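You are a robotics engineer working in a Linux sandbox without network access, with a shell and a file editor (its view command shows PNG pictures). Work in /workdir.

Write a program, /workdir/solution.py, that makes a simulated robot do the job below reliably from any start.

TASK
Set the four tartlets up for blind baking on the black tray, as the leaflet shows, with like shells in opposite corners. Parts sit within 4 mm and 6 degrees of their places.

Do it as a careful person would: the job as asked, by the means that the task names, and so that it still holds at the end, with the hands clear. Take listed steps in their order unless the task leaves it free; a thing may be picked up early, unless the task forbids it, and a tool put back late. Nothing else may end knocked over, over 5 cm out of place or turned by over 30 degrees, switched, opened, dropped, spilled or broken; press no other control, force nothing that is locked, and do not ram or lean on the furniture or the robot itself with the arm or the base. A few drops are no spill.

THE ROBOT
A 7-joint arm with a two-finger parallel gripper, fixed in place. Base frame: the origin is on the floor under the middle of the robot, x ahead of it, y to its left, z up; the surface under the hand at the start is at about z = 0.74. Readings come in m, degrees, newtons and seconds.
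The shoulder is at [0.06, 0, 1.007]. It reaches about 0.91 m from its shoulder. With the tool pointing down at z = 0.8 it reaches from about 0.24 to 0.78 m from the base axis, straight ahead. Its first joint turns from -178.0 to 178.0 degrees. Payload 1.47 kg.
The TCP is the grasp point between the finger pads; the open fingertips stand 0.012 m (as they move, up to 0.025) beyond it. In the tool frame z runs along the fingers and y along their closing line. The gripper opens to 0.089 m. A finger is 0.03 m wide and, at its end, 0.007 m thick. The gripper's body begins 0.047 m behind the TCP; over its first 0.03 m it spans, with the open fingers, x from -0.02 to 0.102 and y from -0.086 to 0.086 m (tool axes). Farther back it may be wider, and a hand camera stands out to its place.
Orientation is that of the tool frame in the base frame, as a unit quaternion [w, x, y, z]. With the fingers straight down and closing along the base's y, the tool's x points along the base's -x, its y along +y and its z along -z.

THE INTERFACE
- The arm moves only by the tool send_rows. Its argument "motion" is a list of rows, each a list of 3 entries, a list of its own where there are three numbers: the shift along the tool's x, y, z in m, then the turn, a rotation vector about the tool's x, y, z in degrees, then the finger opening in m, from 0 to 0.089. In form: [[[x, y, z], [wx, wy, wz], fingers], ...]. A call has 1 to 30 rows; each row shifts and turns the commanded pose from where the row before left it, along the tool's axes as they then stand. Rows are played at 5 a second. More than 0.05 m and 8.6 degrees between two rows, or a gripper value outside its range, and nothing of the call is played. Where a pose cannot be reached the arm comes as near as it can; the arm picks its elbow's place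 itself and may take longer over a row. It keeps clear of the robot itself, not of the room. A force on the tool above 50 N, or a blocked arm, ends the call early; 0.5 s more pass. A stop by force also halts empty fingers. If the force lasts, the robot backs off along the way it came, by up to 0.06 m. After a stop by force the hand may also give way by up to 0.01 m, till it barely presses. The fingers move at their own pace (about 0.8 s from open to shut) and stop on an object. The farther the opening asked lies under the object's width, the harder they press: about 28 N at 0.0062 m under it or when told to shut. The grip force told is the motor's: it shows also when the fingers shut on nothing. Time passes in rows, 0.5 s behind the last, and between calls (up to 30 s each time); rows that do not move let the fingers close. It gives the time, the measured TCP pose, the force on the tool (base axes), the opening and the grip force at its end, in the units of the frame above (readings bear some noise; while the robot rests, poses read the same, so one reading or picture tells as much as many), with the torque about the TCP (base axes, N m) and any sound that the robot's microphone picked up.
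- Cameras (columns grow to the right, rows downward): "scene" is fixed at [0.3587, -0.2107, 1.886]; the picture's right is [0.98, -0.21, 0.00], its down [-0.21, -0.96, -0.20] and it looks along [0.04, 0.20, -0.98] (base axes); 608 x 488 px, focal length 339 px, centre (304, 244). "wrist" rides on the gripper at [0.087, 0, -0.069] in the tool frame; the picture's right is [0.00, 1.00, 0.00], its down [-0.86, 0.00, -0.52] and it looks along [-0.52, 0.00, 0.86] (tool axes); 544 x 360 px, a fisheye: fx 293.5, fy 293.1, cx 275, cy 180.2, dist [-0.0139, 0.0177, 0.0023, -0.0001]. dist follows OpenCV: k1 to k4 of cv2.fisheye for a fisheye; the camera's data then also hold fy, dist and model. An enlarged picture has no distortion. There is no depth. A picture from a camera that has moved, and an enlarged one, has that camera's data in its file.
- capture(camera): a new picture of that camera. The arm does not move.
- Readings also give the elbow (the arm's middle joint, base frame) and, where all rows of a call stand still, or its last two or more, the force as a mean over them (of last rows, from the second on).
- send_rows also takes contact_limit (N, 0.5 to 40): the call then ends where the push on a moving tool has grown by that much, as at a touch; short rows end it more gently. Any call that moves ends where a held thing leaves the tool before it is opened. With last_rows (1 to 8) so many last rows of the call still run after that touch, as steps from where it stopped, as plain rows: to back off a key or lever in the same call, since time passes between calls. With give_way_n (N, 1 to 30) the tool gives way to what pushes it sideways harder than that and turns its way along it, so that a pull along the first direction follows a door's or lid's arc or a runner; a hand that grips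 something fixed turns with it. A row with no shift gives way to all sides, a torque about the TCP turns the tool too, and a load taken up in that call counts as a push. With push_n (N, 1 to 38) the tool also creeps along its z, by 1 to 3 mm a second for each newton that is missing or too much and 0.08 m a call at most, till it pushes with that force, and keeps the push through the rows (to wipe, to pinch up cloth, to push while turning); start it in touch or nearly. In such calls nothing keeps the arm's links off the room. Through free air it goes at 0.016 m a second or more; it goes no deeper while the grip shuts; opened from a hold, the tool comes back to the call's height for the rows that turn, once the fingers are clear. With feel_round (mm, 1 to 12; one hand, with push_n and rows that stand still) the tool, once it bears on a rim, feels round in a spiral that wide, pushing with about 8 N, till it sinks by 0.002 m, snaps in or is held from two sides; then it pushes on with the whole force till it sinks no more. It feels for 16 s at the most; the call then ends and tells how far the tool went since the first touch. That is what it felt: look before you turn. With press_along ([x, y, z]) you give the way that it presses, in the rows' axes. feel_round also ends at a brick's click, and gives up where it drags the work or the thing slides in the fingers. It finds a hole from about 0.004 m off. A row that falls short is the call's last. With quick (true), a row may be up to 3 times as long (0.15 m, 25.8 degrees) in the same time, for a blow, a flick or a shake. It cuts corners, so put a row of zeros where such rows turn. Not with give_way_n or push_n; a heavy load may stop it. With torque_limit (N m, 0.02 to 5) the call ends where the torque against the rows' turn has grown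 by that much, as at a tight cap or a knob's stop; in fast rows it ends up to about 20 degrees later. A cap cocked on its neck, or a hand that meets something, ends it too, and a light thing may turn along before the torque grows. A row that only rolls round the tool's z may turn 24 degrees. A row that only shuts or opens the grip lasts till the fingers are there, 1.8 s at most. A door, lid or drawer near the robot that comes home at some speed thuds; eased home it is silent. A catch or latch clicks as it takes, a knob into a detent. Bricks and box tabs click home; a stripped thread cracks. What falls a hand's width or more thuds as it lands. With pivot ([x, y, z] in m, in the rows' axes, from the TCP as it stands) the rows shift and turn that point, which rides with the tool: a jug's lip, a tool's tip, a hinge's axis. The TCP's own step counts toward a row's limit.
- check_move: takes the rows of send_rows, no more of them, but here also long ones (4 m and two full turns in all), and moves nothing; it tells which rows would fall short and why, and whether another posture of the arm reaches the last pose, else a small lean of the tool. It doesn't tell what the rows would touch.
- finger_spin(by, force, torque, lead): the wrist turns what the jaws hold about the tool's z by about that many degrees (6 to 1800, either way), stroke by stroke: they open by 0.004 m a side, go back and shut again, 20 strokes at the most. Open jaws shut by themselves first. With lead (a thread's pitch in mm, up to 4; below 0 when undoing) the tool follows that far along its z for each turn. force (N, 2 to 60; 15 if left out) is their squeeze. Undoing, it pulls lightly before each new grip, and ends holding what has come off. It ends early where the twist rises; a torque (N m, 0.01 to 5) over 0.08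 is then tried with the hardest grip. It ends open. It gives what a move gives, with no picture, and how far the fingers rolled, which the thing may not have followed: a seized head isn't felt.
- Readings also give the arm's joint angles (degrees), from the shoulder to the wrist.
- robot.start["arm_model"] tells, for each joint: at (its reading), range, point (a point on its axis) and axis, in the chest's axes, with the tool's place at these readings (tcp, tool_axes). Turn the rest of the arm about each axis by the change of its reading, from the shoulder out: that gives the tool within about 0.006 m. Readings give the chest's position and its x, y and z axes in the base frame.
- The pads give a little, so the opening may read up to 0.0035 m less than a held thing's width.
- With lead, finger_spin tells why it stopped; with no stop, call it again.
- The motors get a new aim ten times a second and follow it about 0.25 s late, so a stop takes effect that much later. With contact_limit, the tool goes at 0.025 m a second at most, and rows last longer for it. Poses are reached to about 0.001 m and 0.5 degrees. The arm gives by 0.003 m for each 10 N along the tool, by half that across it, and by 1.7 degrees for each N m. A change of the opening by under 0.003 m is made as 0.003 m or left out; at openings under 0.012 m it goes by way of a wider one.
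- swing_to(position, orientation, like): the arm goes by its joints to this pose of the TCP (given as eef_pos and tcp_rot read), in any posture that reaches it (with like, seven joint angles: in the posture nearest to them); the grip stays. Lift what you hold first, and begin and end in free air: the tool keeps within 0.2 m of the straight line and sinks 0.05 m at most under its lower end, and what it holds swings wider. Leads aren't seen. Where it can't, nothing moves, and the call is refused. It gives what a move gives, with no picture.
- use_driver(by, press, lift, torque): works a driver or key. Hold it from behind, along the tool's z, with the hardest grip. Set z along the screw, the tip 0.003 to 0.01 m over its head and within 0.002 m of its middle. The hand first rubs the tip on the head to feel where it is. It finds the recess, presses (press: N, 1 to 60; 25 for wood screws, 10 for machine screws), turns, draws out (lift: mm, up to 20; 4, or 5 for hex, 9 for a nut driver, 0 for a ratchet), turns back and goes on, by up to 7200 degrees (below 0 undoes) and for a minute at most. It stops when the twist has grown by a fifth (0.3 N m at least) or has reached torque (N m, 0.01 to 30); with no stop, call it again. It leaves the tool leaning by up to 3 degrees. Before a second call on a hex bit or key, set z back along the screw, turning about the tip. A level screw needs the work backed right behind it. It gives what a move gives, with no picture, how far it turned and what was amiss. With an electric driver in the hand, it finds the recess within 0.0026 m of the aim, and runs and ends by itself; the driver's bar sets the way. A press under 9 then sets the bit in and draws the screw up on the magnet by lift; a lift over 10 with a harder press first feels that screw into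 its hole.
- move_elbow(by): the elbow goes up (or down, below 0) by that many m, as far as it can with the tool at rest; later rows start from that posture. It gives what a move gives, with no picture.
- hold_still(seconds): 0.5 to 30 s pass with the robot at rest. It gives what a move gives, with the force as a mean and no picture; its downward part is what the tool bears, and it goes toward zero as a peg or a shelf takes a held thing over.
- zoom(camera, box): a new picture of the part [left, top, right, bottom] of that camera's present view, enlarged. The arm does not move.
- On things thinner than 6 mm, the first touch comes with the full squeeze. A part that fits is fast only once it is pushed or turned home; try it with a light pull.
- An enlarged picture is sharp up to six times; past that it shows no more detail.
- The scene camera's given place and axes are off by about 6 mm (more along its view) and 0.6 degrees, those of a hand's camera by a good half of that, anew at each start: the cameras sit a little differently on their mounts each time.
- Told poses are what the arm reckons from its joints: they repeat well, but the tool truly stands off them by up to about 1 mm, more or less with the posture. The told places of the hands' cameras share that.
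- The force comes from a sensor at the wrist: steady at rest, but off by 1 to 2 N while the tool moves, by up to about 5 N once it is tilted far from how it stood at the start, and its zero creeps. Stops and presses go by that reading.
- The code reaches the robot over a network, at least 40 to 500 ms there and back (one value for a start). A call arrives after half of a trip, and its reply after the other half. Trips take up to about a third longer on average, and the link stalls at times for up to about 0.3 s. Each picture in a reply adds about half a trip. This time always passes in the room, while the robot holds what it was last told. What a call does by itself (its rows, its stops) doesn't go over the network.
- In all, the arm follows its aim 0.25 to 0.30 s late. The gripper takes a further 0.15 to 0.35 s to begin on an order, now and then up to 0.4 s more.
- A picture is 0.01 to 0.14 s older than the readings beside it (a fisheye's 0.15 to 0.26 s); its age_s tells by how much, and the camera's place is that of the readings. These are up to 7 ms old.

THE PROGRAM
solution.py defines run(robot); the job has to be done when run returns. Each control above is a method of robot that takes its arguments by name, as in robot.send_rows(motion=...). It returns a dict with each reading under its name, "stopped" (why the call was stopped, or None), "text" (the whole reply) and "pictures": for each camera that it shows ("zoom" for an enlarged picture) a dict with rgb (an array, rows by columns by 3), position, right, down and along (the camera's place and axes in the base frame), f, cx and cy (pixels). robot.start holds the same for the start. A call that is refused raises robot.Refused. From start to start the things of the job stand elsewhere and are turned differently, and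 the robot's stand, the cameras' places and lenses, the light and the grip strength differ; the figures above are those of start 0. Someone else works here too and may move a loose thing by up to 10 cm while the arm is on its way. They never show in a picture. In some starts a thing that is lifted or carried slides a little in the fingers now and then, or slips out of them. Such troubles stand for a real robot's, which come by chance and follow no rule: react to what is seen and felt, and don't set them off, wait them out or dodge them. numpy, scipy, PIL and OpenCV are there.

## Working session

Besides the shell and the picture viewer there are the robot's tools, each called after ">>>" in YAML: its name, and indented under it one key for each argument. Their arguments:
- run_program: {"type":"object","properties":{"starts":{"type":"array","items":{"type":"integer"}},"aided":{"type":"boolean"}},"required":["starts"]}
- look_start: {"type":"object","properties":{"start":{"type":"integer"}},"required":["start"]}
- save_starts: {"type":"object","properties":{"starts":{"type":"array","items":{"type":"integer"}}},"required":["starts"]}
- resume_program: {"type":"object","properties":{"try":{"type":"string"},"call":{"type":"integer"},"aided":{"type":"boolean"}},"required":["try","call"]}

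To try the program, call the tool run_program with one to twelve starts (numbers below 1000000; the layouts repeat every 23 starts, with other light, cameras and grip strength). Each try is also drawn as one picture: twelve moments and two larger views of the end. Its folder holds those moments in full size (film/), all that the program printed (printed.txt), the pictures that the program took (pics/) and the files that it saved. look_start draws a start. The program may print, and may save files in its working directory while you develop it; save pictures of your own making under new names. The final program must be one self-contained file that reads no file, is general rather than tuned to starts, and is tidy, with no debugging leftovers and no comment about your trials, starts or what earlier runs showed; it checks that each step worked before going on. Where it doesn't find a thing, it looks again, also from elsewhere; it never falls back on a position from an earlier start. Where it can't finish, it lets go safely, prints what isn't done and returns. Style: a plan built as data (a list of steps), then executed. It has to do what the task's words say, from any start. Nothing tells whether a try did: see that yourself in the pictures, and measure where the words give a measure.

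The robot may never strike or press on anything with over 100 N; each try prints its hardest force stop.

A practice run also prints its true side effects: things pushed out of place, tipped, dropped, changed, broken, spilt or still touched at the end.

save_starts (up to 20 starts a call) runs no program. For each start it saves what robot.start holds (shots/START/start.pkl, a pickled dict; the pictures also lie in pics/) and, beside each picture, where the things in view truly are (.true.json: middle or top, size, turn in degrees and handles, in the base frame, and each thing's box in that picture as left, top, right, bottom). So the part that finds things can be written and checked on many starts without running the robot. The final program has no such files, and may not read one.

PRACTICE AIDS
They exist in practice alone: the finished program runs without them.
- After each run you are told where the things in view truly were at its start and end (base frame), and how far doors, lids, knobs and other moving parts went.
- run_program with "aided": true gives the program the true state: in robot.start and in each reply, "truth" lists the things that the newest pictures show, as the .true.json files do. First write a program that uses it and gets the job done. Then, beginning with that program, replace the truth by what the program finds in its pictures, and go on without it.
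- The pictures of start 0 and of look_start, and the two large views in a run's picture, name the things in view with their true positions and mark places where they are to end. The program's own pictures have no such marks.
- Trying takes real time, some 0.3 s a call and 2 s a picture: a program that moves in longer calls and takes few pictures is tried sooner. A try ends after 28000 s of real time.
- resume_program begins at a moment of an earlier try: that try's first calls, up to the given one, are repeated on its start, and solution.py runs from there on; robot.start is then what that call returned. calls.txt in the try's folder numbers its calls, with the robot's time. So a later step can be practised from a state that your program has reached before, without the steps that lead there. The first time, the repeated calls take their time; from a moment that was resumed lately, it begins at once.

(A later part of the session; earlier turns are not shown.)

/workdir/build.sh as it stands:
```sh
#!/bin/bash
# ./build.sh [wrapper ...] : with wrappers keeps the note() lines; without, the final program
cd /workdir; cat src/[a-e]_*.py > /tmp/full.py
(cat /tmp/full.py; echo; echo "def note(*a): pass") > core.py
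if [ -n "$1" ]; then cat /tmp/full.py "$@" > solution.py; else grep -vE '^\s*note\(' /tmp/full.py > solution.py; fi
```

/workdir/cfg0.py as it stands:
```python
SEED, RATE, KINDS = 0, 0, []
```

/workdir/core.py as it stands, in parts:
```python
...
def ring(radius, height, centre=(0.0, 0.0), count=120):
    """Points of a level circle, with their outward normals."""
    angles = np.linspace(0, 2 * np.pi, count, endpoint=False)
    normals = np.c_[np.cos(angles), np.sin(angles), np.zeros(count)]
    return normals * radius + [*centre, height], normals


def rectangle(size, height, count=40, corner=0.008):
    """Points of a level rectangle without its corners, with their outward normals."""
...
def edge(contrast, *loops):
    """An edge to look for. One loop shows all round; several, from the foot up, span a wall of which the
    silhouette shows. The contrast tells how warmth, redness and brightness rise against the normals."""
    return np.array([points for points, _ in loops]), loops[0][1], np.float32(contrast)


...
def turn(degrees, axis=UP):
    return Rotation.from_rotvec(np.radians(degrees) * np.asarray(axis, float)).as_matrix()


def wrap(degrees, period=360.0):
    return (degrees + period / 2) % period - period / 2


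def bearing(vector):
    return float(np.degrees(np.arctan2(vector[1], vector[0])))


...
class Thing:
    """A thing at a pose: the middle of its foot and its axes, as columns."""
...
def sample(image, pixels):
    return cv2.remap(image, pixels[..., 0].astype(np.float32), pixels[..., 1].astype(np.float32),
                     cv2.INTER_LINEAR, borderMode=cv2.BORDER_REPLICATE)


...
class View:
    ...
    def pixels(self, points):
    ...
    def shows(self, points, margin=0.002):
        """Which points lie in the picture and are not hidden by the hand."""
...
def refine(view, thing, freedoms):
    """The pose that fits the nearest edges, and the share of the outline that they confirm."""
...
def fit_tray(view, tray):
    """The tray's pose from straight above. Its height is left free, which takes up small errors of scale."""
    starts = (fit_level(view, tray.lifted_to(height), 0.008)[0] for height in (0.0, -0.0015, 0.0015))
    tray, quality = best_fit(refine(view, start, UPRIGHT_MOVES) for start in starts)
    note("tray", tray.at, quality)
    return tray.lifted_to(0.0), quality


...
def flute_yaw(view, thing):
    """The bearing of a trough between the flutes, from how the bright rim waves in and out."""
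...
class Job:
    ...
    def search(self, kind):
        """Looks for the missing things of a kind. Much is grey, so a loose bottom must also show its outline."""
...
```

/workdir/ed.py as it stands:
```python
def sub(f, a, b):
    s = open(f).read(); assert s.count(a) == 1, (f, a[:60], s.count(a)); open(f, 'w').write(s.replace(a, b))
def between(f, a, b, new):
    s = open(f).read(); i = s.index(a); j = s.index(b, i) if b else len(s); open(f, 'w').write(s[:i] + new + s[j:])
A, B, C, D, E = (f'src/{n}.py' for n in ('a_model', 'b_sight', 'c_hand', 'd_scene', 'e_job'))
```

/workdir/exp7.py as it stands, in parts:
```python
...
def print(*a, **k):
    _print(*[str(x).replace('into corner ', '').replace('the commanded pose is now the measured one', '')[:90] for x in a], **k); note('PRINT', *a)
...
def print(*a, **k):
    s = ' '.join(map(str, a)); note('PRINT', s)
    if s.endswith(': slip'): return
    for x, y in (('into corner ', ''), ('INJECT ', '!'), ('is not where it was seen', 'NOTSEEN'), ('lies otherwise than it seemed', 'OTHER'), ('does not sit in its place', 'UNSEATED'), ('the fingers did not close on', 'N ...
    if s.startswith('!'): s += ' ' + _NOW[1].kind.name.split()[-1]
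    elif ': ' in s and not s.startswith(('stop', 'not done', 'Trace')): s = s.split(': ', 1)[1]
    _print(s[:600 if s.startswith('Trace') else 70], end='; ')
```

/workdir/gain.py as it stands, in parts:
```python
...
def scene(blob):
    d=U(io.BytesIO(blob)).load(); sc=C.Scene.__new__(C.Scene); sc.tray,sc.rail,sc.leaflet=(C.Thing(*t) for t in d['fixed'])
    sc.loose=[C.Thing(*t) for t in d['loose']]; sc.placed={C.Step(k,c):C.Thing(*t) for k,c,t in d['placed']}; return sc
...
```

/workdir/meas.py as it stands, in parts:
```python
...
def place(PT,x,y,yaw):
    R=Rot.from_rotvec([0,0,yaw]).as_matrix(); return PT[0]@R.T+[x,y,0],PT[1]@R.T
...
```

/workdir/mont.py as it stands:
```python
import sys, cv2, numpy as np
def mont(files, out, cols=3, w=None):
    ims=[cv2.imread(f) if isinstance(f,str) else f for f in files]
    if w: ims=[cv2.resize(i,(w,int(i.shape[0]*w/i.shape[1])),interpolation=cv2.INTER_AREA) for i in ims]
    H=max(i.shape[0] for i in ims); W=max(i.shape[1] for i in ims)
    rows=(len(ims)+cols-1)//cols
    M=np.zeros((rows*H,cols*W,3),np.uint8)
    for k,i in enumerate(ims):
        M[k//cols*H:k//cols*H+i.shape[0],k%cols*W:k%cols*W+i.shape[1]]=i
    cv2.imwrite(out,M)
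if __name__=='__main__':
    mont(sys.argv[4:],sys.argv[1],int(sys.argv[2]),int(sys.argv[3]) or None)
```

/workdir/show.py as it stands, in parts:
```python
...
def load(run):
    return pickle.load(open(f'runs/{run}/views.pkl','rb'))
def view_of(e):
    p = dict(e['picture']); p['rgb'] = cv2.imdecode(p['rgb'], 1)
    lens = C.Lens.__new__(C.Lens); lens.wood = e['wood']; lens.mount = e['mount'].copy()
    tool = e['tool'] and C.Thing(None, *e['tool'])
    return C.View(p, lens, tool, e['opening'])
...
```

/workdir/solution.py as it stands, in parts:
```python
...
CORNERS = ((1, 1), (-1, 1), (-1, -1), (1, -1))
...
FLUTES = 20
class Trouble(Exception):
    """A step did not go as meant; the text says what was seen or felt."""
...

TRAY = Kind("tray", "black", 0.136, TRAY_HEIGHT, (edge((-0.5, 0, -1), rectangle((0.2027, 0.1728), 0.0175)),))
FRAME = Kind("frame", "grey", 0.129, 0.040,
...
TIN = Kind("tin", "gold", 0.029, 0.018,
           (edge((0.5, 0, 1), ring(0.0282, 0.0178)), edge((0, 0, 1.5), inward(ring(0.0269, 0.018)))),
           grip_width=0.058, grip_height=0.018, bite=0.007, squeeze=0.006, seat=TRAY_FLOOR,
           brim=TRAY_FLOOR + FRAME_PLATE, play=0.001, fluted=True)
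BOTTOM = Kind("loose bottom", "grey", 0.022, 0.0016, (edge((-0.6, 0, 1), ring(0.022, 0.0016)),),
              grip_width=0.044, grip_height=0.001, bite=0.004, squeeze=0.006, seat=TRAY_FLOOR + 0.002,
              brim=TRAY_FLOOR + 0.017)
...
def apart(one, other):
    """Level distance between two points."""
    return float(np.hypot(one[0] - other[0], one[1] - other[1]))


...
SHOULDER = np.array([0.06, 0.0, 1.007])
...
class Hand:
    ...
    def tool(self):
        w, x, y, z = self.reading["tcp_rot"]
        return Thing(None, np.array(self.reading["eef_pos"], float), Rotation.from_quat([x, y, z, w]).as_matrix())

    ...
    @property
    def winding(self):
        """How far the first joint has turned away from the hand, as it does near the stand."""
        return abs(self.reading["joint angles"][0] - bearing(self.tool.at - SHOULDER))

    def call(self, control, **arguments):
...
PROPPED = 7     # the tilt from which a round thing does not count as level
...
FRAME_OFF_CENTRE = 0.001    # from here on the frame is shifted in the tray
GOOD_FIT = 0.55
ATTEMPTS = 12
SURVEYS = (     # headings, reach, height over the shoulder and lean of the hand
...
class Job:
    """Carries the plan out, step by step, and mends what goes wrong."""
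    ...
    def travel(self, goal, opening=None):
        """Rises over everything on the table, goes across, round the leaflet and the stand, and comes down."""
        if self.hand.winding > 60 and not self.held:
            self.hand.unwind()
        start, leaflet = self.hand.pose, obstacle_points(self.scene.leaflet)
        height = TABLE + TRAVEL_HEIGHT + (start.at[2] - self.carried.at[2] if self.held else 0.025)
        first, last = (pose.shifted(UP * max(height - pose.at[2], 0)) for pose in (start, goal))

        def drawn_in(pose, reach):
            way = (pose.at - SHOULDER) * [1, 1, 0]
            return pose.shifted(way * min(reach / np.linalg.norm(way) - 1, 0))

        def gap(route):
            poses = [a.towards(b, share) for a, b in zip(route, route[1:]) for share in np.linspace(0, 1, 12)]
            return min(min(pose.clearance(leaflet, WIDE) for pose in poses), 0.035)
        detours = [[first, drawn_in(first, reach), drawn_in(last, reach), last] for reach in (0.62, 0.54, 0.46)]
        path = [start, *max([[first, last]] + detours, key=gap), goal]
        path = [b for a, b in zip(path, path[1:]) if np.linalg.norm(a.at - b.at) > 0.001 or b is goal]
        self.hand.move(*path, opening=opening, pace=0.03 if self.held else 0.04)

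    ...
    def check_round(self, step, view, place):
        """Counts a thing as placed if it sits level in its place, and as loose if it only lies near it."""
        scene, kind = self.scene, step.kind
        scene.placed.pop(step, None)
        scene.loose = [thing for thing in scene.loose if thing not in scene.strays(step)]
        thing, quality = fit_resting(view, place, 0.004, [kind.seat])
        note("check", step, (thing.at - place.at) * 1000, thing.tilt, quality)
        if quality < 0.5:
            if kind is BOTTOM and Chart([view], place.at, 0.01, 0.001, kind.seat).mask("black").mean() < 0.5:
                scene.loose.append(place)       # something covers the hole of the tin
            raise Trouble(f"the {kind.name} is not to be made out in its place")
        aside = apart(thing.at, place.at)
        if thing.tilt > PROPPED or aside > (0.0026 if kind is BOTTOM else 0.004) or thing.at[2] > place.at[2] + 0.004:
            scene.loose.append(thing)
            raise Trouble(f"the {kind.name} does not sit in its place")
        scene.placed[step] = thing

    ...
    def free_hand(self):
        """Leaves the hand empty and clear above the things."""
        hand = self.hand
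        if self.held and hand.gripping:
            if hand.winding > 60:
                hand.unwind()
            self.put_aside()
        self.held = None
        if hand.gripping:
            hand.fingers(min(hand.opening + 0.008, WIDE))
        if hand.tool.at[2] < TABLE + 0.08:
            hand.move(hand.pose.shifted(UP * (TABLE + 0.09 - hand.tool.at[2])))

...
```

View /tmp/m.png

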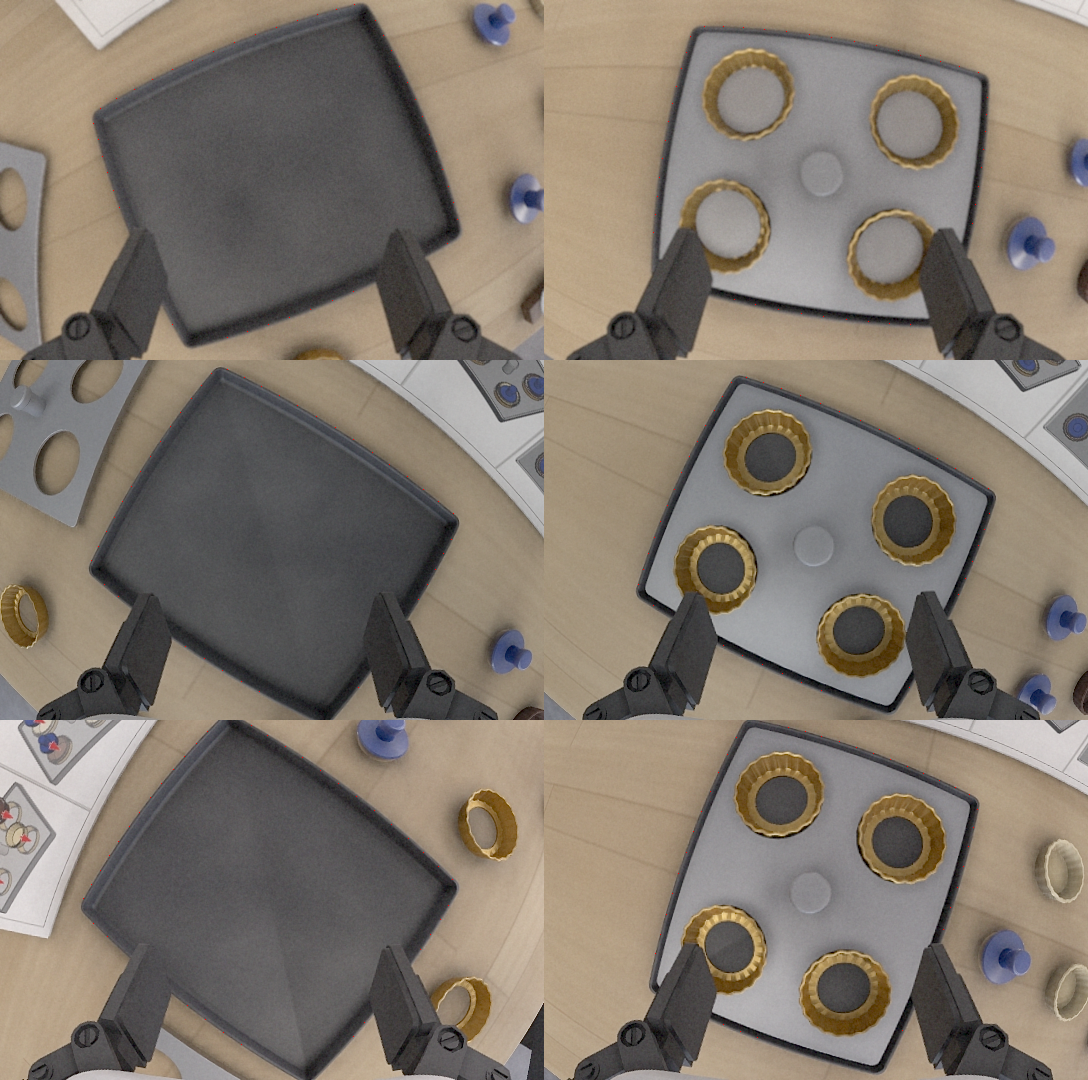

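```bash
cd /workdir && cat > t19.py <<'EOF'
import re, copy, numpy as np, core as C, io, contextlib
from dataclasses import replace
from show import load, view_of
with contextlib.redirect_stdout(io.StringIO()): from tbias import T
D=[]
for r,(x,y,t) in T.items():
    L=load(r); e=[e for e in L if any(f[0]=='TRAY' for f in e['fits']) and sum(f[0]=='TIN' for f in e['fits'])==4][0]
    f=max((f for f in e['fits'] if f[0]=='TRAY' and f[3]==4),key=lambda f:f[4])
    tins=np.mean([f[1][:2] for f in e['fits'] if f[0]=='TIN'],0)*1000
    D.append((view_of(e),f,tins,np.reshape(t,(4,2)).mean(0)-[x,y],C.turn(C.bearing(np.array([x-60,y])))[:2,:2],np.array([x,y])))
def test(name,linear,contrast,size):
    kind=replace(C.TRAY,edges=(C.edge(contrast,C.rectangle(size,0.0175)),)); out=[]; Z=[]; Q=[]; AB=[]
    for v,f,tins,true,A,xy in D:
        v=copy.copy(v); v.tones=v.tones.copy()
        if linear: v.tones[...,2]=np.exp(linear*v.tones[...,2])
        t,q=C.refine(v,C.Thing(kind,f[1],f[2]),C.UPRIGHT_MOVES); t,q=C.refine(v,t,C.UPRIGHT_MOVES)
        out.append((true-(tins-t.at[:2]*1000))@A); Z.append(t.at[2]*1000-740); Q.append(q)
    print(f"{name:22s} true-seen {np.mean(out,0).round(2)} sd {np.std(out,0).round(2)} z {np.mean(Z):.1f}+-{np.std(Z):.1f} q {np.min(Q):.2f} {np.mean(Q):.2f}")
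test('now',0,(-.5,0,-1),(.2027,.1728))
test('log only',0,(0,0,-1),(.2027,.1728))
test('warmth only',0,(-1,0,0),(.2027,.1728))
for s in (0,.001,.002):
    test(f'linear {s}',1,(0,0,-2),(.2027+s,.1728+s))
test('squared',2.2,(0,0,-2),(.2047,.1748))
EOF
python t19.py
```

```text
now                    true-seen [0.84 0.33] sd [0.43 0.48] z 0.3+-0.7 q 0.98 1.00
log only               true-seen [1.1  0.42] sd [0.42 0.52] z 0.2+-0.7 q 0.87 0.95
warmth only            true-seen [-0.17  0.07] sd [0.43 0.43] z 1.1+-0.6 q 0.92 0.98
linear 0               true-seen [0.55 0.13] sd [0.44 0.44] z 1.6+-0.6 q 1.00 1.00
linear 0.001           true-seen [0.54 0.14] sd [0.45 0.43] z 0.7+-0.6 q 1.00 1.00
linear 0.002           true-seen [0.54 0.16] sd [0.45 0.43] z -0.2+-0.6 q 0.99 1.00
squared                true-seen [0.33 0.08] sd [0.45 0.41] z 0.7+-0.5 q 0.98 1.00
```

```bash
cd /workdir && sed -i '/^test(/d; /^for s in/d; /^    test(/d' t19.py && cat >> t19.py <<'EOF'
for c in ((-1,0,0),(-1,0,-.1),(-1,0,-.2),(-1.5,0,-.2)): test(str(c),0,c,(.2037,.1738))
# whole fit_tray from a rough start, on every top view (empty or filled) of these runs
rng=np.random.default_rng(0); old=C.TRAY
for name,c,size in (('now',(-.5,0,-1),(.2027,.1728)),('new',(-1,0,-.15),(.2037,.1738))):
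    object.__setattr__(old,'edges',(C.edge(c,C.rectangle(size,0.0175)),)); Q=[]; E=[]; S=[]
    for r,(x,y,_) in T.items():
        P=[]
        for n,e in enumerate(e for e in load(r) if any(f[0]=='TRAY' for f in e['fits'])):
            f=max((f for f in e['fits'] if f[0]=='TRAY' and f[3]==4),key=lambda f:f[4])
            t,q=C.fit_tray(view_of(e),C.Thing(old,f[1]+np.r_[rng.uniform(-.005,.005,2),0],f[2]@C.turn(rng.uniform(-2,2)))); Q.append(q); P.append(t.at[:2]*1000)
            if n==0: E.append((t.at[:2]*1000-[x,y])@C.turn(C.bearing(np.array([x-60,y])))[:2,:2])
        S.append(np.std(P,0))
    print(name,'q',np.percentile(Q,[0,5,50]).round(2),'empty tray err',np.mean(E,0).round(2),np.std(E,0).round(2),'scatter in run',np.mean(S,0).round(2),np.max(S).round(2))
EOF
python t19.py
```

```text
(-1, 0, 0)             true-seen [-0.18  0.09] sd [0.42 0.42] z 0.1+-0.6 q 0.95 0.99
(-1, 0, -0.1)          true-seen [-0.05  0.14] sd [0.44 0.42] z 0.0+-0.6 q 0.98 0.99
(-1, 0, -0.2)          true-seen [0.07 0.18] sd [0.45 0.42] z -0.1+-0.6 q 0.98 1.00
(-1.5, 0, -0.2)        true-seen [-0.02  0.16] sd [0.44 0.42] z -0.0+-0.6 q 0.98 0.99
now q [0.96 0.98 1.  ] empty tray err [0.27 0.49] [1.04 0.83] scatter in run [0.15 0.21] 0.45
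new q [0.98 0.98 1.  ] empty tray err [-0.34  0.32] [1.06 0.78] scatter in run [0.12 0.19] 0.43
```

```bash
cd /workdir && python - <<'EOF'
from ed import *
sub(A,'edge((-0.5, 0, -1), rectangle((0.2027, 0.1728), 0.0175))','edge((-1, 0, -0.1), rectangle((0.2037, 0.1738), 0.0175))')
EOF
./build.sh dev.py cfg0.py && python -c "import ast;ast.parse(open('solution.py').read())"
```

```text
(no output)
```

>>> run_program:
  starts: [119,120,121,122,123]

```text
start 119: the program ran to its end; ended at 688 s after 283 calls; force stops 0; side effects: none; picture: runs/029_start119/film.png
truly, at the start (base frame, m): baking tray middle [0.55, -0.059, 0.749], turned 80.0 degrees; tin frame middle [0.604, 0.282, 0.76], turned 85.0 degrees; fluted tin middle [0.627, 0.107, 0.749], turned 87.0 degrees; fluted tin middle [0.415, 0.247, 0.749], turned -112.0 degrees; fluted tin middle [0.414, 0.481, 0.749], turned -90.0 degrees; fluted tin middle [0.45, 0.134, 0.749], turned -124.0 degrees; loose bottom middle [0.4, -0.169, 0.755], turned -93.0 degrees; loose bottom middle [0.396, -0.245, 0.755], turned -93.0 degrees; loose bottom middle [0.392, -0.321, 0.755], turned -93.0 degrees; loose bottom middle [0.389, -0.397, 0.755], turned -93.0 degrees; plain tartlet shell middle [0.667, -0.44, 0.749], turned 93.0 degrees; cocoa tartlet shell middle [0.55, -0.239, 0.749], turned -84.0 degrees; cocoa tartlet shell middle [0.617, -0.517, 0.749], turned -90.0 degrees; plain tartlet shell middle [0.57, -0.404, 0.749], turned 83.0 degrees; pie weight middle [0.375, -0.07, 0.757], turned -57.0 degrees; pie weight middle [0.69, -0.239, 0.757], turned -8.0 degrees
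truly, at the end (base frame, m): baking tray middle [0.55, -0.059, 0.749], turned 80.0 degrees; tin frame middle [0.551, -0.059, 0.764], turned 80.0 degrees; fluted tin middle [0.581, -0.118, 0.753], turned 62.0 degrees; fluted tin middle [0.5, -0.104, 0.753], turned -154.0 degrees; fluted tin middle [0.6, -0.014, 0.753], turned -138.0 degrees; fluted tin middle [0.519, 0.0, 0.753], turned -156.0 degrees; loose bottom middle [0.6, -0.015, 0.747], turned -11.0 degrees; plain tartlet shell middle [0.6, -0.015, 0.756], turned 133.0 degrees; cocoa tartlet shell middle [0.519, 0.0, 0.756], turned -63.0 degrees; cocoa tartlet shell middle [0.581, -0.118, 0.756], turned -65.0 degrees; plain tartlet shell middle [0.501, -0.103, 0.756], turned 117.0 degrees; pie weight middle [0.519, 0.001, 0.768], turned -45.0 degrees; pie weight middle [0.581, -0.118, 0.768], turned 51.0 degrees; pie weight middle [0.501, -0.103, 0.768], turned -85.0 degrees; pie weight middle [0.6, -0.015, 0.768], turned -10.0 degrees; wooden rest middle [0.394, -0.284, 0.747], turned -93.0 degrees
tin into corner (-1, -1): the hand cannot reach its pose
the four tartlets are set up

start 120: the program ran to its end; ended at 634 s after 289 calls; force stops 0; side effects: none; picture: runs/029_start120/film.png
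truly, at the start (base frame, m): baking tray middle [0.622, 0.193, 0.749], turned -74.0 degrees; tin frame middle [0.642, 0.424, 0.76], turned 178.0 degrees; fluted tin middle [0.444, 0.157, 0.749], turned 161.0 degrees; fluted tin middle [0.579, 0.595, 0.749], turned 98.0 degrees; fluted tin middle [0.446, 0.529, 0.749], turned -115.0 degrees; fluted tin middle [0.454, 0.382, 0.749], turned -146.0 degrees; loose bottom middle [0.435, 0.046, 0.755], turned -88.0 degrees; loose bottom middle [0.437, -0.03, 0.755], turned -88.0 degrees; loose bottom middle [0.44, -0.106, 0.755], turned -88.0 degrees; loose bottom middle [0.442, -0.182, 0.755], turned -88.0 degrees; plain tartlet shell middle [0.552, -0.007, 0.749], turned -14.0 degrees; cocoa tartlet shell middle [0.647, -0.031, 0.749], turned 160.0 degrees; cocoa tartlet shell middle [0.641, -0.358, 0.749], turned -130.0 degrees; plain tartlet shell middle [0.783, -0.088, 0.749], turned 94.0 degrees; pie weight middle [0.562, -0.174, 0.757], turned -146.0 degrees; pie weight middle [0.551, -0.095, 0.757], turned -142.0 degrees
truly, at the end (base frame, m): baking tray middle [0.622, 0.193, 0.749], turned -74.0 degrees; tin frame middle [0.622, 0.193, 0.764], turned 106.0 degrees; fluted tin middle [0.567, 0.231, 0.753], turned 143.0 degrees; fluted tin middle [0.646, 0.255, 0.753], turned 71.0 degrees; fluted tin middle [0.675, 0.154, 0.753], turned -146.0 degrees; fluted tin middle [0.597, 0.131, 0.753], turned 178.0 degrees; loose bottom middle [0.598, 0.131, 0.747], turned 0.0 degrees; loose bottom middle [0.675, 0.154, 0.747], turned 4.0 degrees; loose bottom middle [0.647, 0.254, 0.747], turned 12.0 degrees; plain tartlet shell middle [0.598, 0.131, 0.756], turned -1.0 degrees; cocoa tartlet shell middle [0.568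, 0.231, 0.756], turned 179.0 degrees; cocoa tartlet shell middle [0.675, 0.155, 0.756], turned -93.0 degrees; plain tartlet shell middle [0.648, 0.255, 0.756], turned 125.0 degrees; pie weight middle [0.675, 0.154, 0.768], turned -113.0 degrees; pie weight middle [0.597, 0.131, 0.768], turned -118.0 degrees; pie weight middle [0.568, 0.231, 0.768], turned 109.0 degrees
the four tartlets are set up

start 121: the program ran to its end; ended at 687 s after 328 calls; force stops 0; side effects: none; picture: runs/029_start121/film.png
truly, at the start (base frame, m): baking tray middle [0.466, 0.498, 0.749], turned -34.0 degrees; tin frame middle [0.251, 0.672, 0.76], turned -47.0 degrees; fluted tin middle [-0.031, 0.732, 0.749], turned 59.0 degrees; fluted tin middle [0.176, 0.547, 0.749], turned 153.0 degrees; fluted tin middle [0.152, 0.809, 0.749], turned -46.0 degrees; fluted tin middle [0.361, 0.362, 0.749], turned -27.0 degrees; loose bottom middle [0.414, 0.261, 0.755], turned -46.0 degrees; loose bottom middle [0.467, 0.207, 0.755], turned -46.0 degrees; loose bottom middle [0.52, 0.152, 0.755], turned -46.0 degrees; loose bottom middle [0.573, 0.098, 0.755], turned -46.0 degrees; plain tartlet shell middle [0.258, 0.459, 0.749], turned 42.0 degrees; cocoa tartlet shell middle [0.842, 0.365, 0.749], turned 63.0 degrees; cocoa tartlet shell middle [0.682, 0.016, 0.749], turned 141.0 degrees; plain tartlet shell middle [0.583, 0.197, 0.749], turned 104.0 degrees; pie weight middle [0.69, 0.361, 0.757], turned 165.0 degrees; pie weight middle [0.615, 0.299, 0.757], turned 137.0 degrees
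truly, at the end (base frame, m): baking tray middle [0.466, 0.498, 0.749], turned -34.0 degrees; tin frame middle [0.467, 0.498, 0.764], turned -33.0 degrees; fluted tin middle [0.534, 0.504, 0.753], turned 3.0 degrees; fluted tin middle [0.486, 0.436, 0.753], turned 129.0 degrees; fluted tin middle [0.445, 0.562, 0.753], turned -69.0 degrees; fluted tin middle [0.401, 0.492, 0.753], turned -17.0 degrees; loose bottom middle [0.487, 0.436, 0.747], turned 52.0 degrees; loose bottom middle [0.534, 0.504, 0.747], turned 36.0 degrees; plain tartlet shell middle [0.488, 0.436, 0.756], turned 38.0 degrees; cocoa tartlet shell middle [0.533, 0.503, 0.756], turned 91.0 degrees; cocoa tartlet shell middle [0.4, 0.491, 0.756], turned -159.0 degrees; plain tartlet shell middle [0.445, 0.561, 0.756], turned 146.0 degrees; pie weight middle [0.447, 0.561, 0.768], turned -170.0 degrees; pie weight middle [0.399, 0.492, 0.768], turned 163.0 degrees; pie weight middle [0.486, 0.435, 0.768], turned -180.0 degrees; pie weight middle [0.533, 0.503, 0.768], turned 23.0 degrees
frame into the tray: the hand was stopped in row 9: the held thing left the tool; the commanded pose is now the measured one
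pie weight into corner (1, -1): the pie weight is not where it was seen
the four tartlets are set up

start 122: the program ran to its end; ended at 586 s after 266 calls; force stops 0; side effects: none; picture: runs/029_start122/film.png
truly, at the start (base frame, m): baking tray middle [0.419, 0.462, 0.749], turned -36.0 degrees; tin frame middle [0.176, 0.691, 0.76], turned 30.0 degrees; fluted tin middle [0.164, 0.474, 0.749], turned 134.0 degrees; fluted tin middle [0.274, 0.368, 0.749], turned -88.0 degrees; fluted tin middle [0.081, 0.542, 0.749], turned 67.0 degrees; fluted tin middle [0.336, 0.621, 0.749], turned -126.0 degrees; loose bottom middle [0.419, 0.177, 0.755], turned -30.0 degrees; loose bottom middle [0.485, 0.139, 0.755], turned -30.0 degrees; loose bottom middle [0.551, 0.1, 0.755], turned -30.0 degrees; loose bottom middle [0.616, 0.062, 0.755], turned -30.0 degrees; plain tartlet shell middle [0.705, 0.254, 0.749], turned 47.0 degrees; cocoa tartlet shell middle [0.35, 0.258, 0.749], turned -78.0 degrees; cocoa tartlet shell middle [0.568, 0.217, 0.749], turned 164.0 degrees; plain tartlet shell middle [0.493, 0.292, 0.749], turned -170.0 degrees; pie weight middle [0.656, 0.325, 0.757], turned 111.0 degrees; pie weight middle [0.692, 0.132, 0.757], turned 26.0 degrees
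truly, at the end (base frame, m): baking tray middle [0.419, 0.461, 0.749], turned -36.0 degrees; tin frame middle [0.419, 0.462, 0.764], turned -36.0 degrees; fluted tin middle [0.437, 0.397, 0.753], turned 126.0 degrees; fluted tin middle [0.352, 0.459, 0.753], turned -109.0 degrees; fluted tin middle [0.484, 0.464, 0.753], turned 18.0 degrees; fluted tin middle [0.4, 0.525, 0.753], turned -144.0 degrees; loose bottom middle [0.485, 0.464, 0.747], turned 35.0 degrees; loose bottom middle [0.401, 0.524, 0.747], turned 42.0 degrees; plain tartlet shell middle [0.401, 0.526, 0.756], turned 90.0 degrees; cocoa tartlet shell middle [0.352, 0.459, 0.756], turned -55.0 degrees; cocoa tartlet shell middle [0.485, 0.464, 0.756], turned -179.0 degrees; plain tartlet shell middle [0.436, 0.398, 0.756], turned -162.0 degrees; pie weight middle [0.486, 0.465, 0.768], turned 128.0 degrees; pie weight middle [0.353, 0.46, 0.768], turned 72.0 degrees; pie weight middle [0.402, 0.527, 0.768], turned -19.0 degrees; pie weight middle [0.437, 0.399, 0.768], turned 34.0 degrees
tin into corner (1, 1): the tin is not where it was seen
the four tartlets are set up

start 123: the program ran to its end; ended at 614 s after 271 calls; force stops 0; side effects: none; picture: runs/029_start123/film.png
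truly, at the start (base frame, m): baking tray middle [0.414, 0.355, 0.749], turned -44.0 degrees; tin frame middle [0.332, 0.586, 0.76], turned -42.0 degrees; fluted tin middle [0.169, 0.515, 0.749], turned -61.0 degrees; fluted tin middle [0.134, 0.401, 0.749], turned -54.0 degrees; fluted tin middle [0.04, 0.492, 0.749], turned 73.0 degrees; fluted tin middle [0.081, 0.708, 0.749], turned 125.0 degrees; loose bottom middle [0.452, 0.137, 0.755], turned -46.0 degrees; loose bottom middle [0.504, 0.082, 0.755], turned -46.0 degrees; loose bottom middle [0.556, 0.027, 0.755], turned -46.0 degrees; loose bottom middle [0.609, -0.028, 0.755], turned -46.0 degrees; plain tartlet shell middle [0.594, 0.301, 0.749], turned 41.0 degrees; cocoa tartlet shell middle [0.767, -0.062, 0.749], turned -52.0 degrees; cocoa tartlet shell middle [0.672, 0.25, 0.749], turned 27.0 degrees; plain tartlet shell middle [0.576, 0.142, 0.749], turned -55.0 degrees; pie weight middle [0.521, 0.204, 0.757], turned 80.0 degrees; pie weight middle [0.706, 0.038, 0.757], turned 23.0 degrees
truly, at the end (base frame, m): baking tray middle [0.414, 0.355, 0.749], turned -44.0 degrees; tin frame middle [0.413, 0.355, 0.764], turned -45.0 degrees; fluted tin middle [0.479, 0.347, 0.753], turned -99.0 degrees; fluted tin middle [0.349, 0.362, 0.753], turned -99.0 degrees; fluted tin middle [0.422, 0.289, 0.753], turned 28.0 degrees; fluted tin middle [0.405, 0.42, 0.753], turned 80.0 degrees; loose bottom middle [0.405, 0.42, 0.747], turned 25.0 degrees; plain tartlet shell middle [0.406, 0.42, 0.756], turned 63.0 degrees; cocoa tartlet shell middle [0.48, 0.347, 0.756], turned -8.0 degrees; cocoa tartlet shell middle [0.348, 0.362, 0.756], turned 121.0 degrees; plain tartlet shell middle [0.422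, 0.289, 0.756], turned -14.0 degrees; pie weight middle [0.348, 0.362, 0.768], turned 107.0 degrees; pie weight middle [0.422, 0.29, 0.768], turned 57.0 degrees; pie weight middle [0.479, 0.347, 0.768], turned -71.0 degrees; pie weight middle [0.405, 0.42, 0.768], turned 20.0 degrees; wooden rest middle [0.531, 0.053, 0.747], turned -46.0 degrees
the four tartlets are set up
```

```bash
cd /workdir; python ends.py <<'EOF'
119 | 550 -59 80 | 551 -59 80 | 581 -118 62 500 -104 -154 600 -14 -138 519 0 -156 | 600 -15 133 519 0 -63c 581 -118 -65c 501 -103 117 | 519 1 581 -118 501 -103 600 -15
120 | 622 193 -74 | 622 193 106 | 567 231 143 646 255 71 675 154 -146 597 131 178 | 598 131 -1 568 231 179c 675 155 -93c 648 255 125 | 675 154 597 131 568 231
121 | 466 498 -34 | 467 498 -33 | 534 504 3 486 436 129 445 562 -69 401 492 -17 | 488 436 38 533 503 91c 400 491 -159c 445 561 146 | 447 561 399 492 486 435 533 503
122 | 419 461 -36 | 419 462 -36 | 437 397 126 352 459 -109 484 464 18 400 525 -144 | 401 526 90 352 459 -55c 485 464 -179c 436 398 -162 | 486 465 353 460 402 527 437 399
123 | 414 355 -44 | 413 355 -45 | 479 347 -99 349 362 -99 422 289 28 405 420 80 | 406 420 63 480 347 -8c 348 362 121c 422 289 -14 | 348 362 422 290 479 347 405 420
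EOF
grep -B8 "TROUBLE the hand cannot" runs/029_start119/trace.txt | sed -E 's/ T\[[^]]*\]//' | cut -c1-190; grep -A6 "TROUBLE the hand cannot" runs/029_start119/trace.txt | sed -E 's/ T\[[^]]*\]//' | cut -c1-190
```

```text
119: frame 1.0mm/0deg | tins 1.1mm/2deg n=4 | shells 0.8mm/1deg n=4 | cocoa [1, 1] | weights 1.7mm n=4
120: frame 0.0mm/0deg | tins 1.4mm/1deg n=4 | shells 1.3mm/1deg n=4 | cocoa [1, 1] | weights 0.8mm n=3
121: frame 1.0mm/1deg | tins 2.2mm/1deg n=4 | shells 2.1mm/1deg n=4 | cocoa [1, 1] | weights 1.5mm n=4
122: frame 1.0mm/0deg | tins 1.2mm/1deg n=4 | shells 1.3mm/1deg n=4 | cocoa [1, 1] | weights 2.5mm n=4
123: frame 1.0mm/1deg | tins 1.6mm/2deg n=4 | shells 1.4mm/6deg n=4 | cocoa [1, 1] | weights 1.6mm n=4
   # fit 22 tin 2 [ 0.501  -0.1034  0.744 ] yaw 79.8 tilt 0.0 q 0.93
   # check tin into corner (-1, 1) [-0.6337 -0.0526  0.    ] 0.0 0.925
   # drift 0.2102
   # STEP tin into corner (-1, -1)
   # state at call 77
   # grasp tin 0.0 0 0.0 0.0
78 move send_rows 14  t187.5 p[0.623, 0.1001, 0.8249] F[0.1, 0.1, 0.2] o0.0759 g0.2 q[-2, 81, 81, 31, 101, -92, -161]  
79 move send_rows 5  t189.0 p[0.6252, 0.1053, 0.8016] F[0.1, 0.2, 0.2] o0.0759 g0.0 q[0, 85, 87, 29, 94, -92, -162]  
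   # TROUBLE the hand cannot reach its pose
   # TROUBLE the hand cannot reach its pose
   # STEP tin into corner (-1, -1)
80 move send_rows 4  t190.9 p[0.6234, 0.1042, 0.8304] F[0.1, 0.2, 0.1] o0.0759 g0.1 q[0, 83, 87, 26, 94, -94, -163]  
81 move send_rows 4  t192.0 p[0.6234, 0.1042, 0.8303] F[0.0, 0.2, 0.2] o0.0759 g0.1 q[0, 83, 87, 26, 94, -94, -163]  
82 move send_rows 10  t195.1 p[0.5857, 0.0972, 0.9365] F[-1.3, -0.2, 1.4] o0.0879 g0.0 q[-45, 58, 95, 110, 93, -67, -118]  
83 capture
   # view 23
```

```bash
cd /workdir && grep -E "^[0-9]+ (move|swing|unwind)" runs/029_start119/trace.txt | awk '$1>=30 && $1<=100' | sed -E 's/^([0-9]+) ([a-z_]+) .* p(\[[^]]*\]).* q(\[[^]]*\]).*/\1 \3 \4/' | awk 'NR%2==1' | cut -c1-90; python - <<'EOF'
import re,glob,numpy as np
for d in sorted(glob.glob('runs/02[4-9]*')):
    Q=np.array([eval(m[1]) for l in open(d+'/trace.txt') if (m:=re.search(r' q(\[[-\d, ]*\])',l))])
    print(d[5:].replace('_start','/'),'q3',abs(Q[:,2]).max(),'q5',abs(Q[:,4]).max(),'q6',Q[:,5].min(),end=' | ')
EOF
```

```text
30 [0.5122, -0.0614, 0.8273] [-47, 9, 50, 142, 91, -6, -94]
34 [0.605, 0.2811, 0.8192] [27, 36, 0, 90, 0, 52, 19]
38 [0.5513, -0.0594, 0.8234] [1, 16, -8, 121, 3, 42, -11]
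43 [0.5514, -0.059, 0.8259] [0, 16, -8, 121, 3, 43, -11]
46 [0.5353, -0.0635, 0.9482] [-147, -3, 139, 116, 2, 60, -2]
48 [0.5356, -0.0627, 0.947] [-21, 3, 13, 116, 0, 60, 0]
51 [0.513, -0.0549, 0.8264] [-7, 8, 12, 137, 111, -8, -101]
55 [0.4502, 0.1337, 0.7935] [-25, 49, 64, 110, 126, -58, -134]
60 [0.5196, -0.0001, 0.8082] [-36, 51, 59, 96, 130, -62, -130]
65 [0.4168, 0.2474, 0.7932] [-7, 52, 64, 104, 124, -61, -134]
70 [0.4697, -0.0999, 0.8327] [-57, 45, 65, 106, 132, -61, -146]
73 [0.5002, -0.1035, 0.8079] [-51, 51, 61, 98, 129, -62, -146]
78 [0.623, 0.1001, 0.8249] [-2, 81, 81, 31, 101, -92, -161]
80 [0.6234, 0.1042, 0.8304] [0, 83, 87, 26, 94, -94, -163]
82 [0.5857, 0.0972, 0.9365] [-45, 58, 95, 110, 93, -67, -118]
86 [0.5362, -0.0571, 0.9465] [-45, 59, 84, 80, 120, -90, -140]
88 [0.5364, -0.0573, 0.9468] [-16, 3, 9, 116, 0, 60, 0]
91 [0.6048, 0.1573, 0.7933] [1, 32, 16, 104, -11, 45, 7]
95 [0.5513, -0.1117, 0.8323] [-18, 16, 5, 119, -2, 43, -1]
100 [0.5616, -0.1142, 0.8317] [-19, 18, 7, 117, -2, 44, -1]
024/75 q3 121 q5 65 q6 -17 | 024/76 q3 56 q5 62 q6 -3 | 024/77 q3 71 q5 76 q6 -12 | 024/78 q3 70 q5 72 q6 -7 | 024/79 q3 54 q5 70 q6 0 | 024/80 q3 66 q5 58 q6 -5 | 025/92 q3 137 q5 89 q6 -8 | 025/93 q3 137 q5 89 q6 -12 | 025/94 q3 45 q5 103 q6 -6 | 025/95 q3 57 q5 64 q6 -4 | 026/96 q3 95 q5 98 q6 -12 | 026/97 q3 135 q5 55 q6 -17 | 026/98 q3 127 q5 54 q6 0 | 026/99 q3 116 q5 60 q6 -12 | 027/100 q3 73 q5 78 q6 -12 | 027/101 q3 68 q5 69 q6 -7 | 027/102 q3 57 q5 67 q6 0 | 027/103 q3 67 q5 51 q6 -5 | 027/115 q3 59 q5 77 q6 -7 | 027/116 q3 121 q5 89 q6 -10 | 027/117 q3 78 q5 96 q6 -13 | 027/118 q3 117 q5 72 q6 -2 | 028/103 q3 70 q5 59 q6 -6 | 028/115 q3 126 q5 72 q6 -8 | 028/116 q3 60 q5 91 q6 -10 | 028/118 q3 52 q5 49 q6 -2 | 029/119 q3 139 q5 134 q6 -94 | 029/120 q3 127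 q5 44 q6 -5 | 029/121 q3 57 q5 47 q6 -33 | 029/122 q3 56 q5 67 q6 -2 | 029/123 q3 71 q5 76 q6 -11 | 
```

```bash
cd /workdir && cat > t20.py <<'EOF'
import numpy as np, core as C, cv2, sys
from show import load, view_of
from scipy.ndimage import uniform_filter1d
def flute(view, thing):
    kind, per_flute = thing.kind, 12
    points = thing.at + np.array([C.ring(kind.radius + step, kind.height, count=per_flute * C.FLUTES)[0] for step in np.arange(-0.003, 0.001, 0.0002)])
    light = C.sample(view.tones, view.pixels(points))[..., 2]
    even = uniform_filter1d(light, per_flute, axis=1, mode="wrap")
    dent = np.sum((light - even) * np.gradient(even, axis=0), axis=0) * view.shows(points).all(axis=0)
    z = dent @ np.exp(2j * np.pi * np.arange(len(dent)) / per_flute)
    return np.degrees(np.angle(z)) / C.FLUTES, abs(z) / abs(dent).sum()
if __name__=='__main__':
  L=load(sys.argv[1])
  for i,e in enumerate(L):
    fs=[f for f in e['fits'] if f[0] in('PLAIN','COCOA') and f[3]==2]
    if len({f[0] for f in fs})==1 and e['picture'].get('model')!='fisheye':
        f=max(fs,key=lambda f:f[4]); y,c=flute(view_of(e),C.Thing(getattr(C,f[0]),f[1],f[2])); print(i,f[0],f[1].round(3),'q%.2f flute %.1f vs tray %.1f coherence %.2f'%(f[4],y,C.wrap(y+44.3,18),c))
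EOF
python t20.py 029_start123
```

```text
43 COCOA [0.672 0.25  0.74 ] q0.80 flute 8.6 vs tray -1.1 coherence 0.75
45 COCOA [0.348 0.362 0.748] q0.80 flute -5.3 vs tray 3.0 coherence 0.63
46 PLAIN [0.576 0.142 0.74 ] q0.91 flute -0.9 vs tray 7.4 coherence 0.74
48 PLAIN [0.422 0.288 0.748] q0.85 flute 4.5 vs tray -5.2 coherence 0.74
49 COCOA [ 0.768 -0.062  0.74 ] q0.89 flute 1.5 vs tray -8.2 coherence 0.72
51 COCOA [0.48  0.346 0.748] q0.73 flute 8.8 vs tray -0.9 coherence 0.62
52 PLAIN [0.594 0.301 0.74 ] q0.94 flute 5.0 vs tray -4.7 coherence 0.75
54 PLAIN [0.406 0.42  0.748] q0.79 flute 8.7 vs tray -1.0 coherence 0.72
57 COCOA [0.349 0.362 0.748] q0.66 flute -5.7 vs tray 2.6 coherence 0.49
60 PLAIN [0.422 0.289 0.748] q0.79 flute 4.6 vs tray -5.1 coherence 0.75
63 COCOA [0.48  0.346 0.748] q0.68 flute 8.7 vs tray -1.0 coherence 0.69
67 PLAIN [0.406 0.42  0.748] q0.86 flute 8.8 vs tray -0.9 coherence 0.78
```

```bash
cd /workdir && cat > t21.py <<'EOF'
import re, glob, numpy as np, core as C
from show import load, view_of
R={}
for d in sorted(glob.glob('runs/02[46789]*')):
    L=load(d[5:]); n=None; tray=None
    for l in open(d+'/trace.txt'):
        if m:=re.match(r'\s*# view (\d+)',l):
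            n=int(m[1]); f=[f for f in L[n]['fits'] if f[0]=='TRAY' and f[3]==4]
            if f: tray=C.bearing(max(f,key=lambda f:f[4])[2][:,0])
        if (m:=re.match(r'\s*# check (tin|plain|cocoa).*\] (\S+) (\S+)',l)) and float(m[2])==0:
            k=m[1].upper(); f=max((f for f in L[n]['fits'] if f[0]==k and f[3]==2),key=lambda f:f[4])
            R.setdefault(k,[]).append((C.wrap(C.flute_yaw(view_of(L[n]),C.Thing(getattr(C,k),f[1],f[2]))-tray,18),d[5:],n))
for k,v in R.items():
    a=np.array([x[0] for x in v]); print(k,len(a),'mean %.1f sd %.1f'%(a.mean(),a.std()),[(round(x[0],1),*x[1:]) for x in v if abs(x[0])>2.5])
EOF
python t21.py
```

```text
TIN 108 mean 0.1 sd 0.9 [(4.8, '026_start99', 36)]
COCOA 52 mean 0.5 sd 1.3 [(-4.8, '024_start75', 66), (3.3, '029_start123', 45)]
PLAIN 52 mean 0.0 sd 1.0 [(-4.9, '029_start123', 48)]
```

```bash
cd /workdir && cat > /tmp/e4.py <<'EOF'
from ed import *
sub(C, '''    def winding(self):
        """How far the first joint has turned away from the hand, as it does near the stand."""
        return abs(self.reading["joint angles"][0] - bearing(self.tool.at - SHOULDER))
''', '''    def wound_up(self):
        """Whether the first joint has turned away from the hand, or the wrist over, as they do near the stand."""
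        joints = self.reading["joint angles"]
        return abs(joints[0] - bearing(self.tool.at - SHOULDER)) > 60 or abs(joints[4]) > 90
''')
sub(E, "if self.hand.winding > 60 and not self.held:", "if self.hand.wound_up and not self.held:")
sub(E, "if hand.winding > 60:", "if hand.wound_up:")
sub(E, '''        """Counts a thing as placed if it sits level in its place, and as loose if it only lies near it."""''',
       '''        """Counts a thing as placed if it sits level and square in its place, and as loose if it only lies there."""''')
sub(E, '''        aside = apart(thing.at, place.at)
        if thing.tilt > PROPPED or aside > (0.0026 if kind is BOTTOM else 0.004) or thing.at[2] > place.at[2] + 0.004:
            scene.loose.append(thing)
            raise Trouble(f"the {kind.name} does not sit in its place")
''', '''        propped = thing.tilt > PROPPED or thing.at[2] > place.at[2] + 0.004
        aside = apart(thing.at, place.at) > (0.0026 if kind is BOTTOM else 0.004)
        askew = kind.fluted and abs(wrap(flute_yaw(view, thing) - place.yaw, 360 / FLUTES)) > MOST_SKEW
        if propped or aside or askew:
            scene.loose.append(thing)
            raise Trouble(f"the {kind.name} sits {'tilted' if propped else 'aside' if aside else 'turned'} in its place")
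''')
sub(E, '''GOOD_FIT = 0.55
''', '''MOST_SKEW = 4               # of the flutes against the tray
GOOD_FIT = 0.55
''')
EOF
PYTHONPATH=. python /tmp/e4.py; awk 'length>120{print FILENAME": "FNR": "length}' src/*.py
cat > exp8.py <<'EOF'

# force turned tins and shells on the first attempt
_TURNED = set(); _sr = Job.set_round
def _sr2(self, step, yaw):
    if step.kind.fluted and step not in _TURNED and step.corner in CORNERS[1:] and (step.kind is not TIN or step.corner == CORNERS[2]):
        _TURNED.add(step); self.held.axes = self.held.axes @ turn(7)
    return _sr(self, step, yaw)
Job.set_round = _sr2
EOF
./build.sh dev.py exp8.py && python -c "import ast;ast.parse(open('solution.py').read())"
```

```text
src/e_job.py: 379: 121
```

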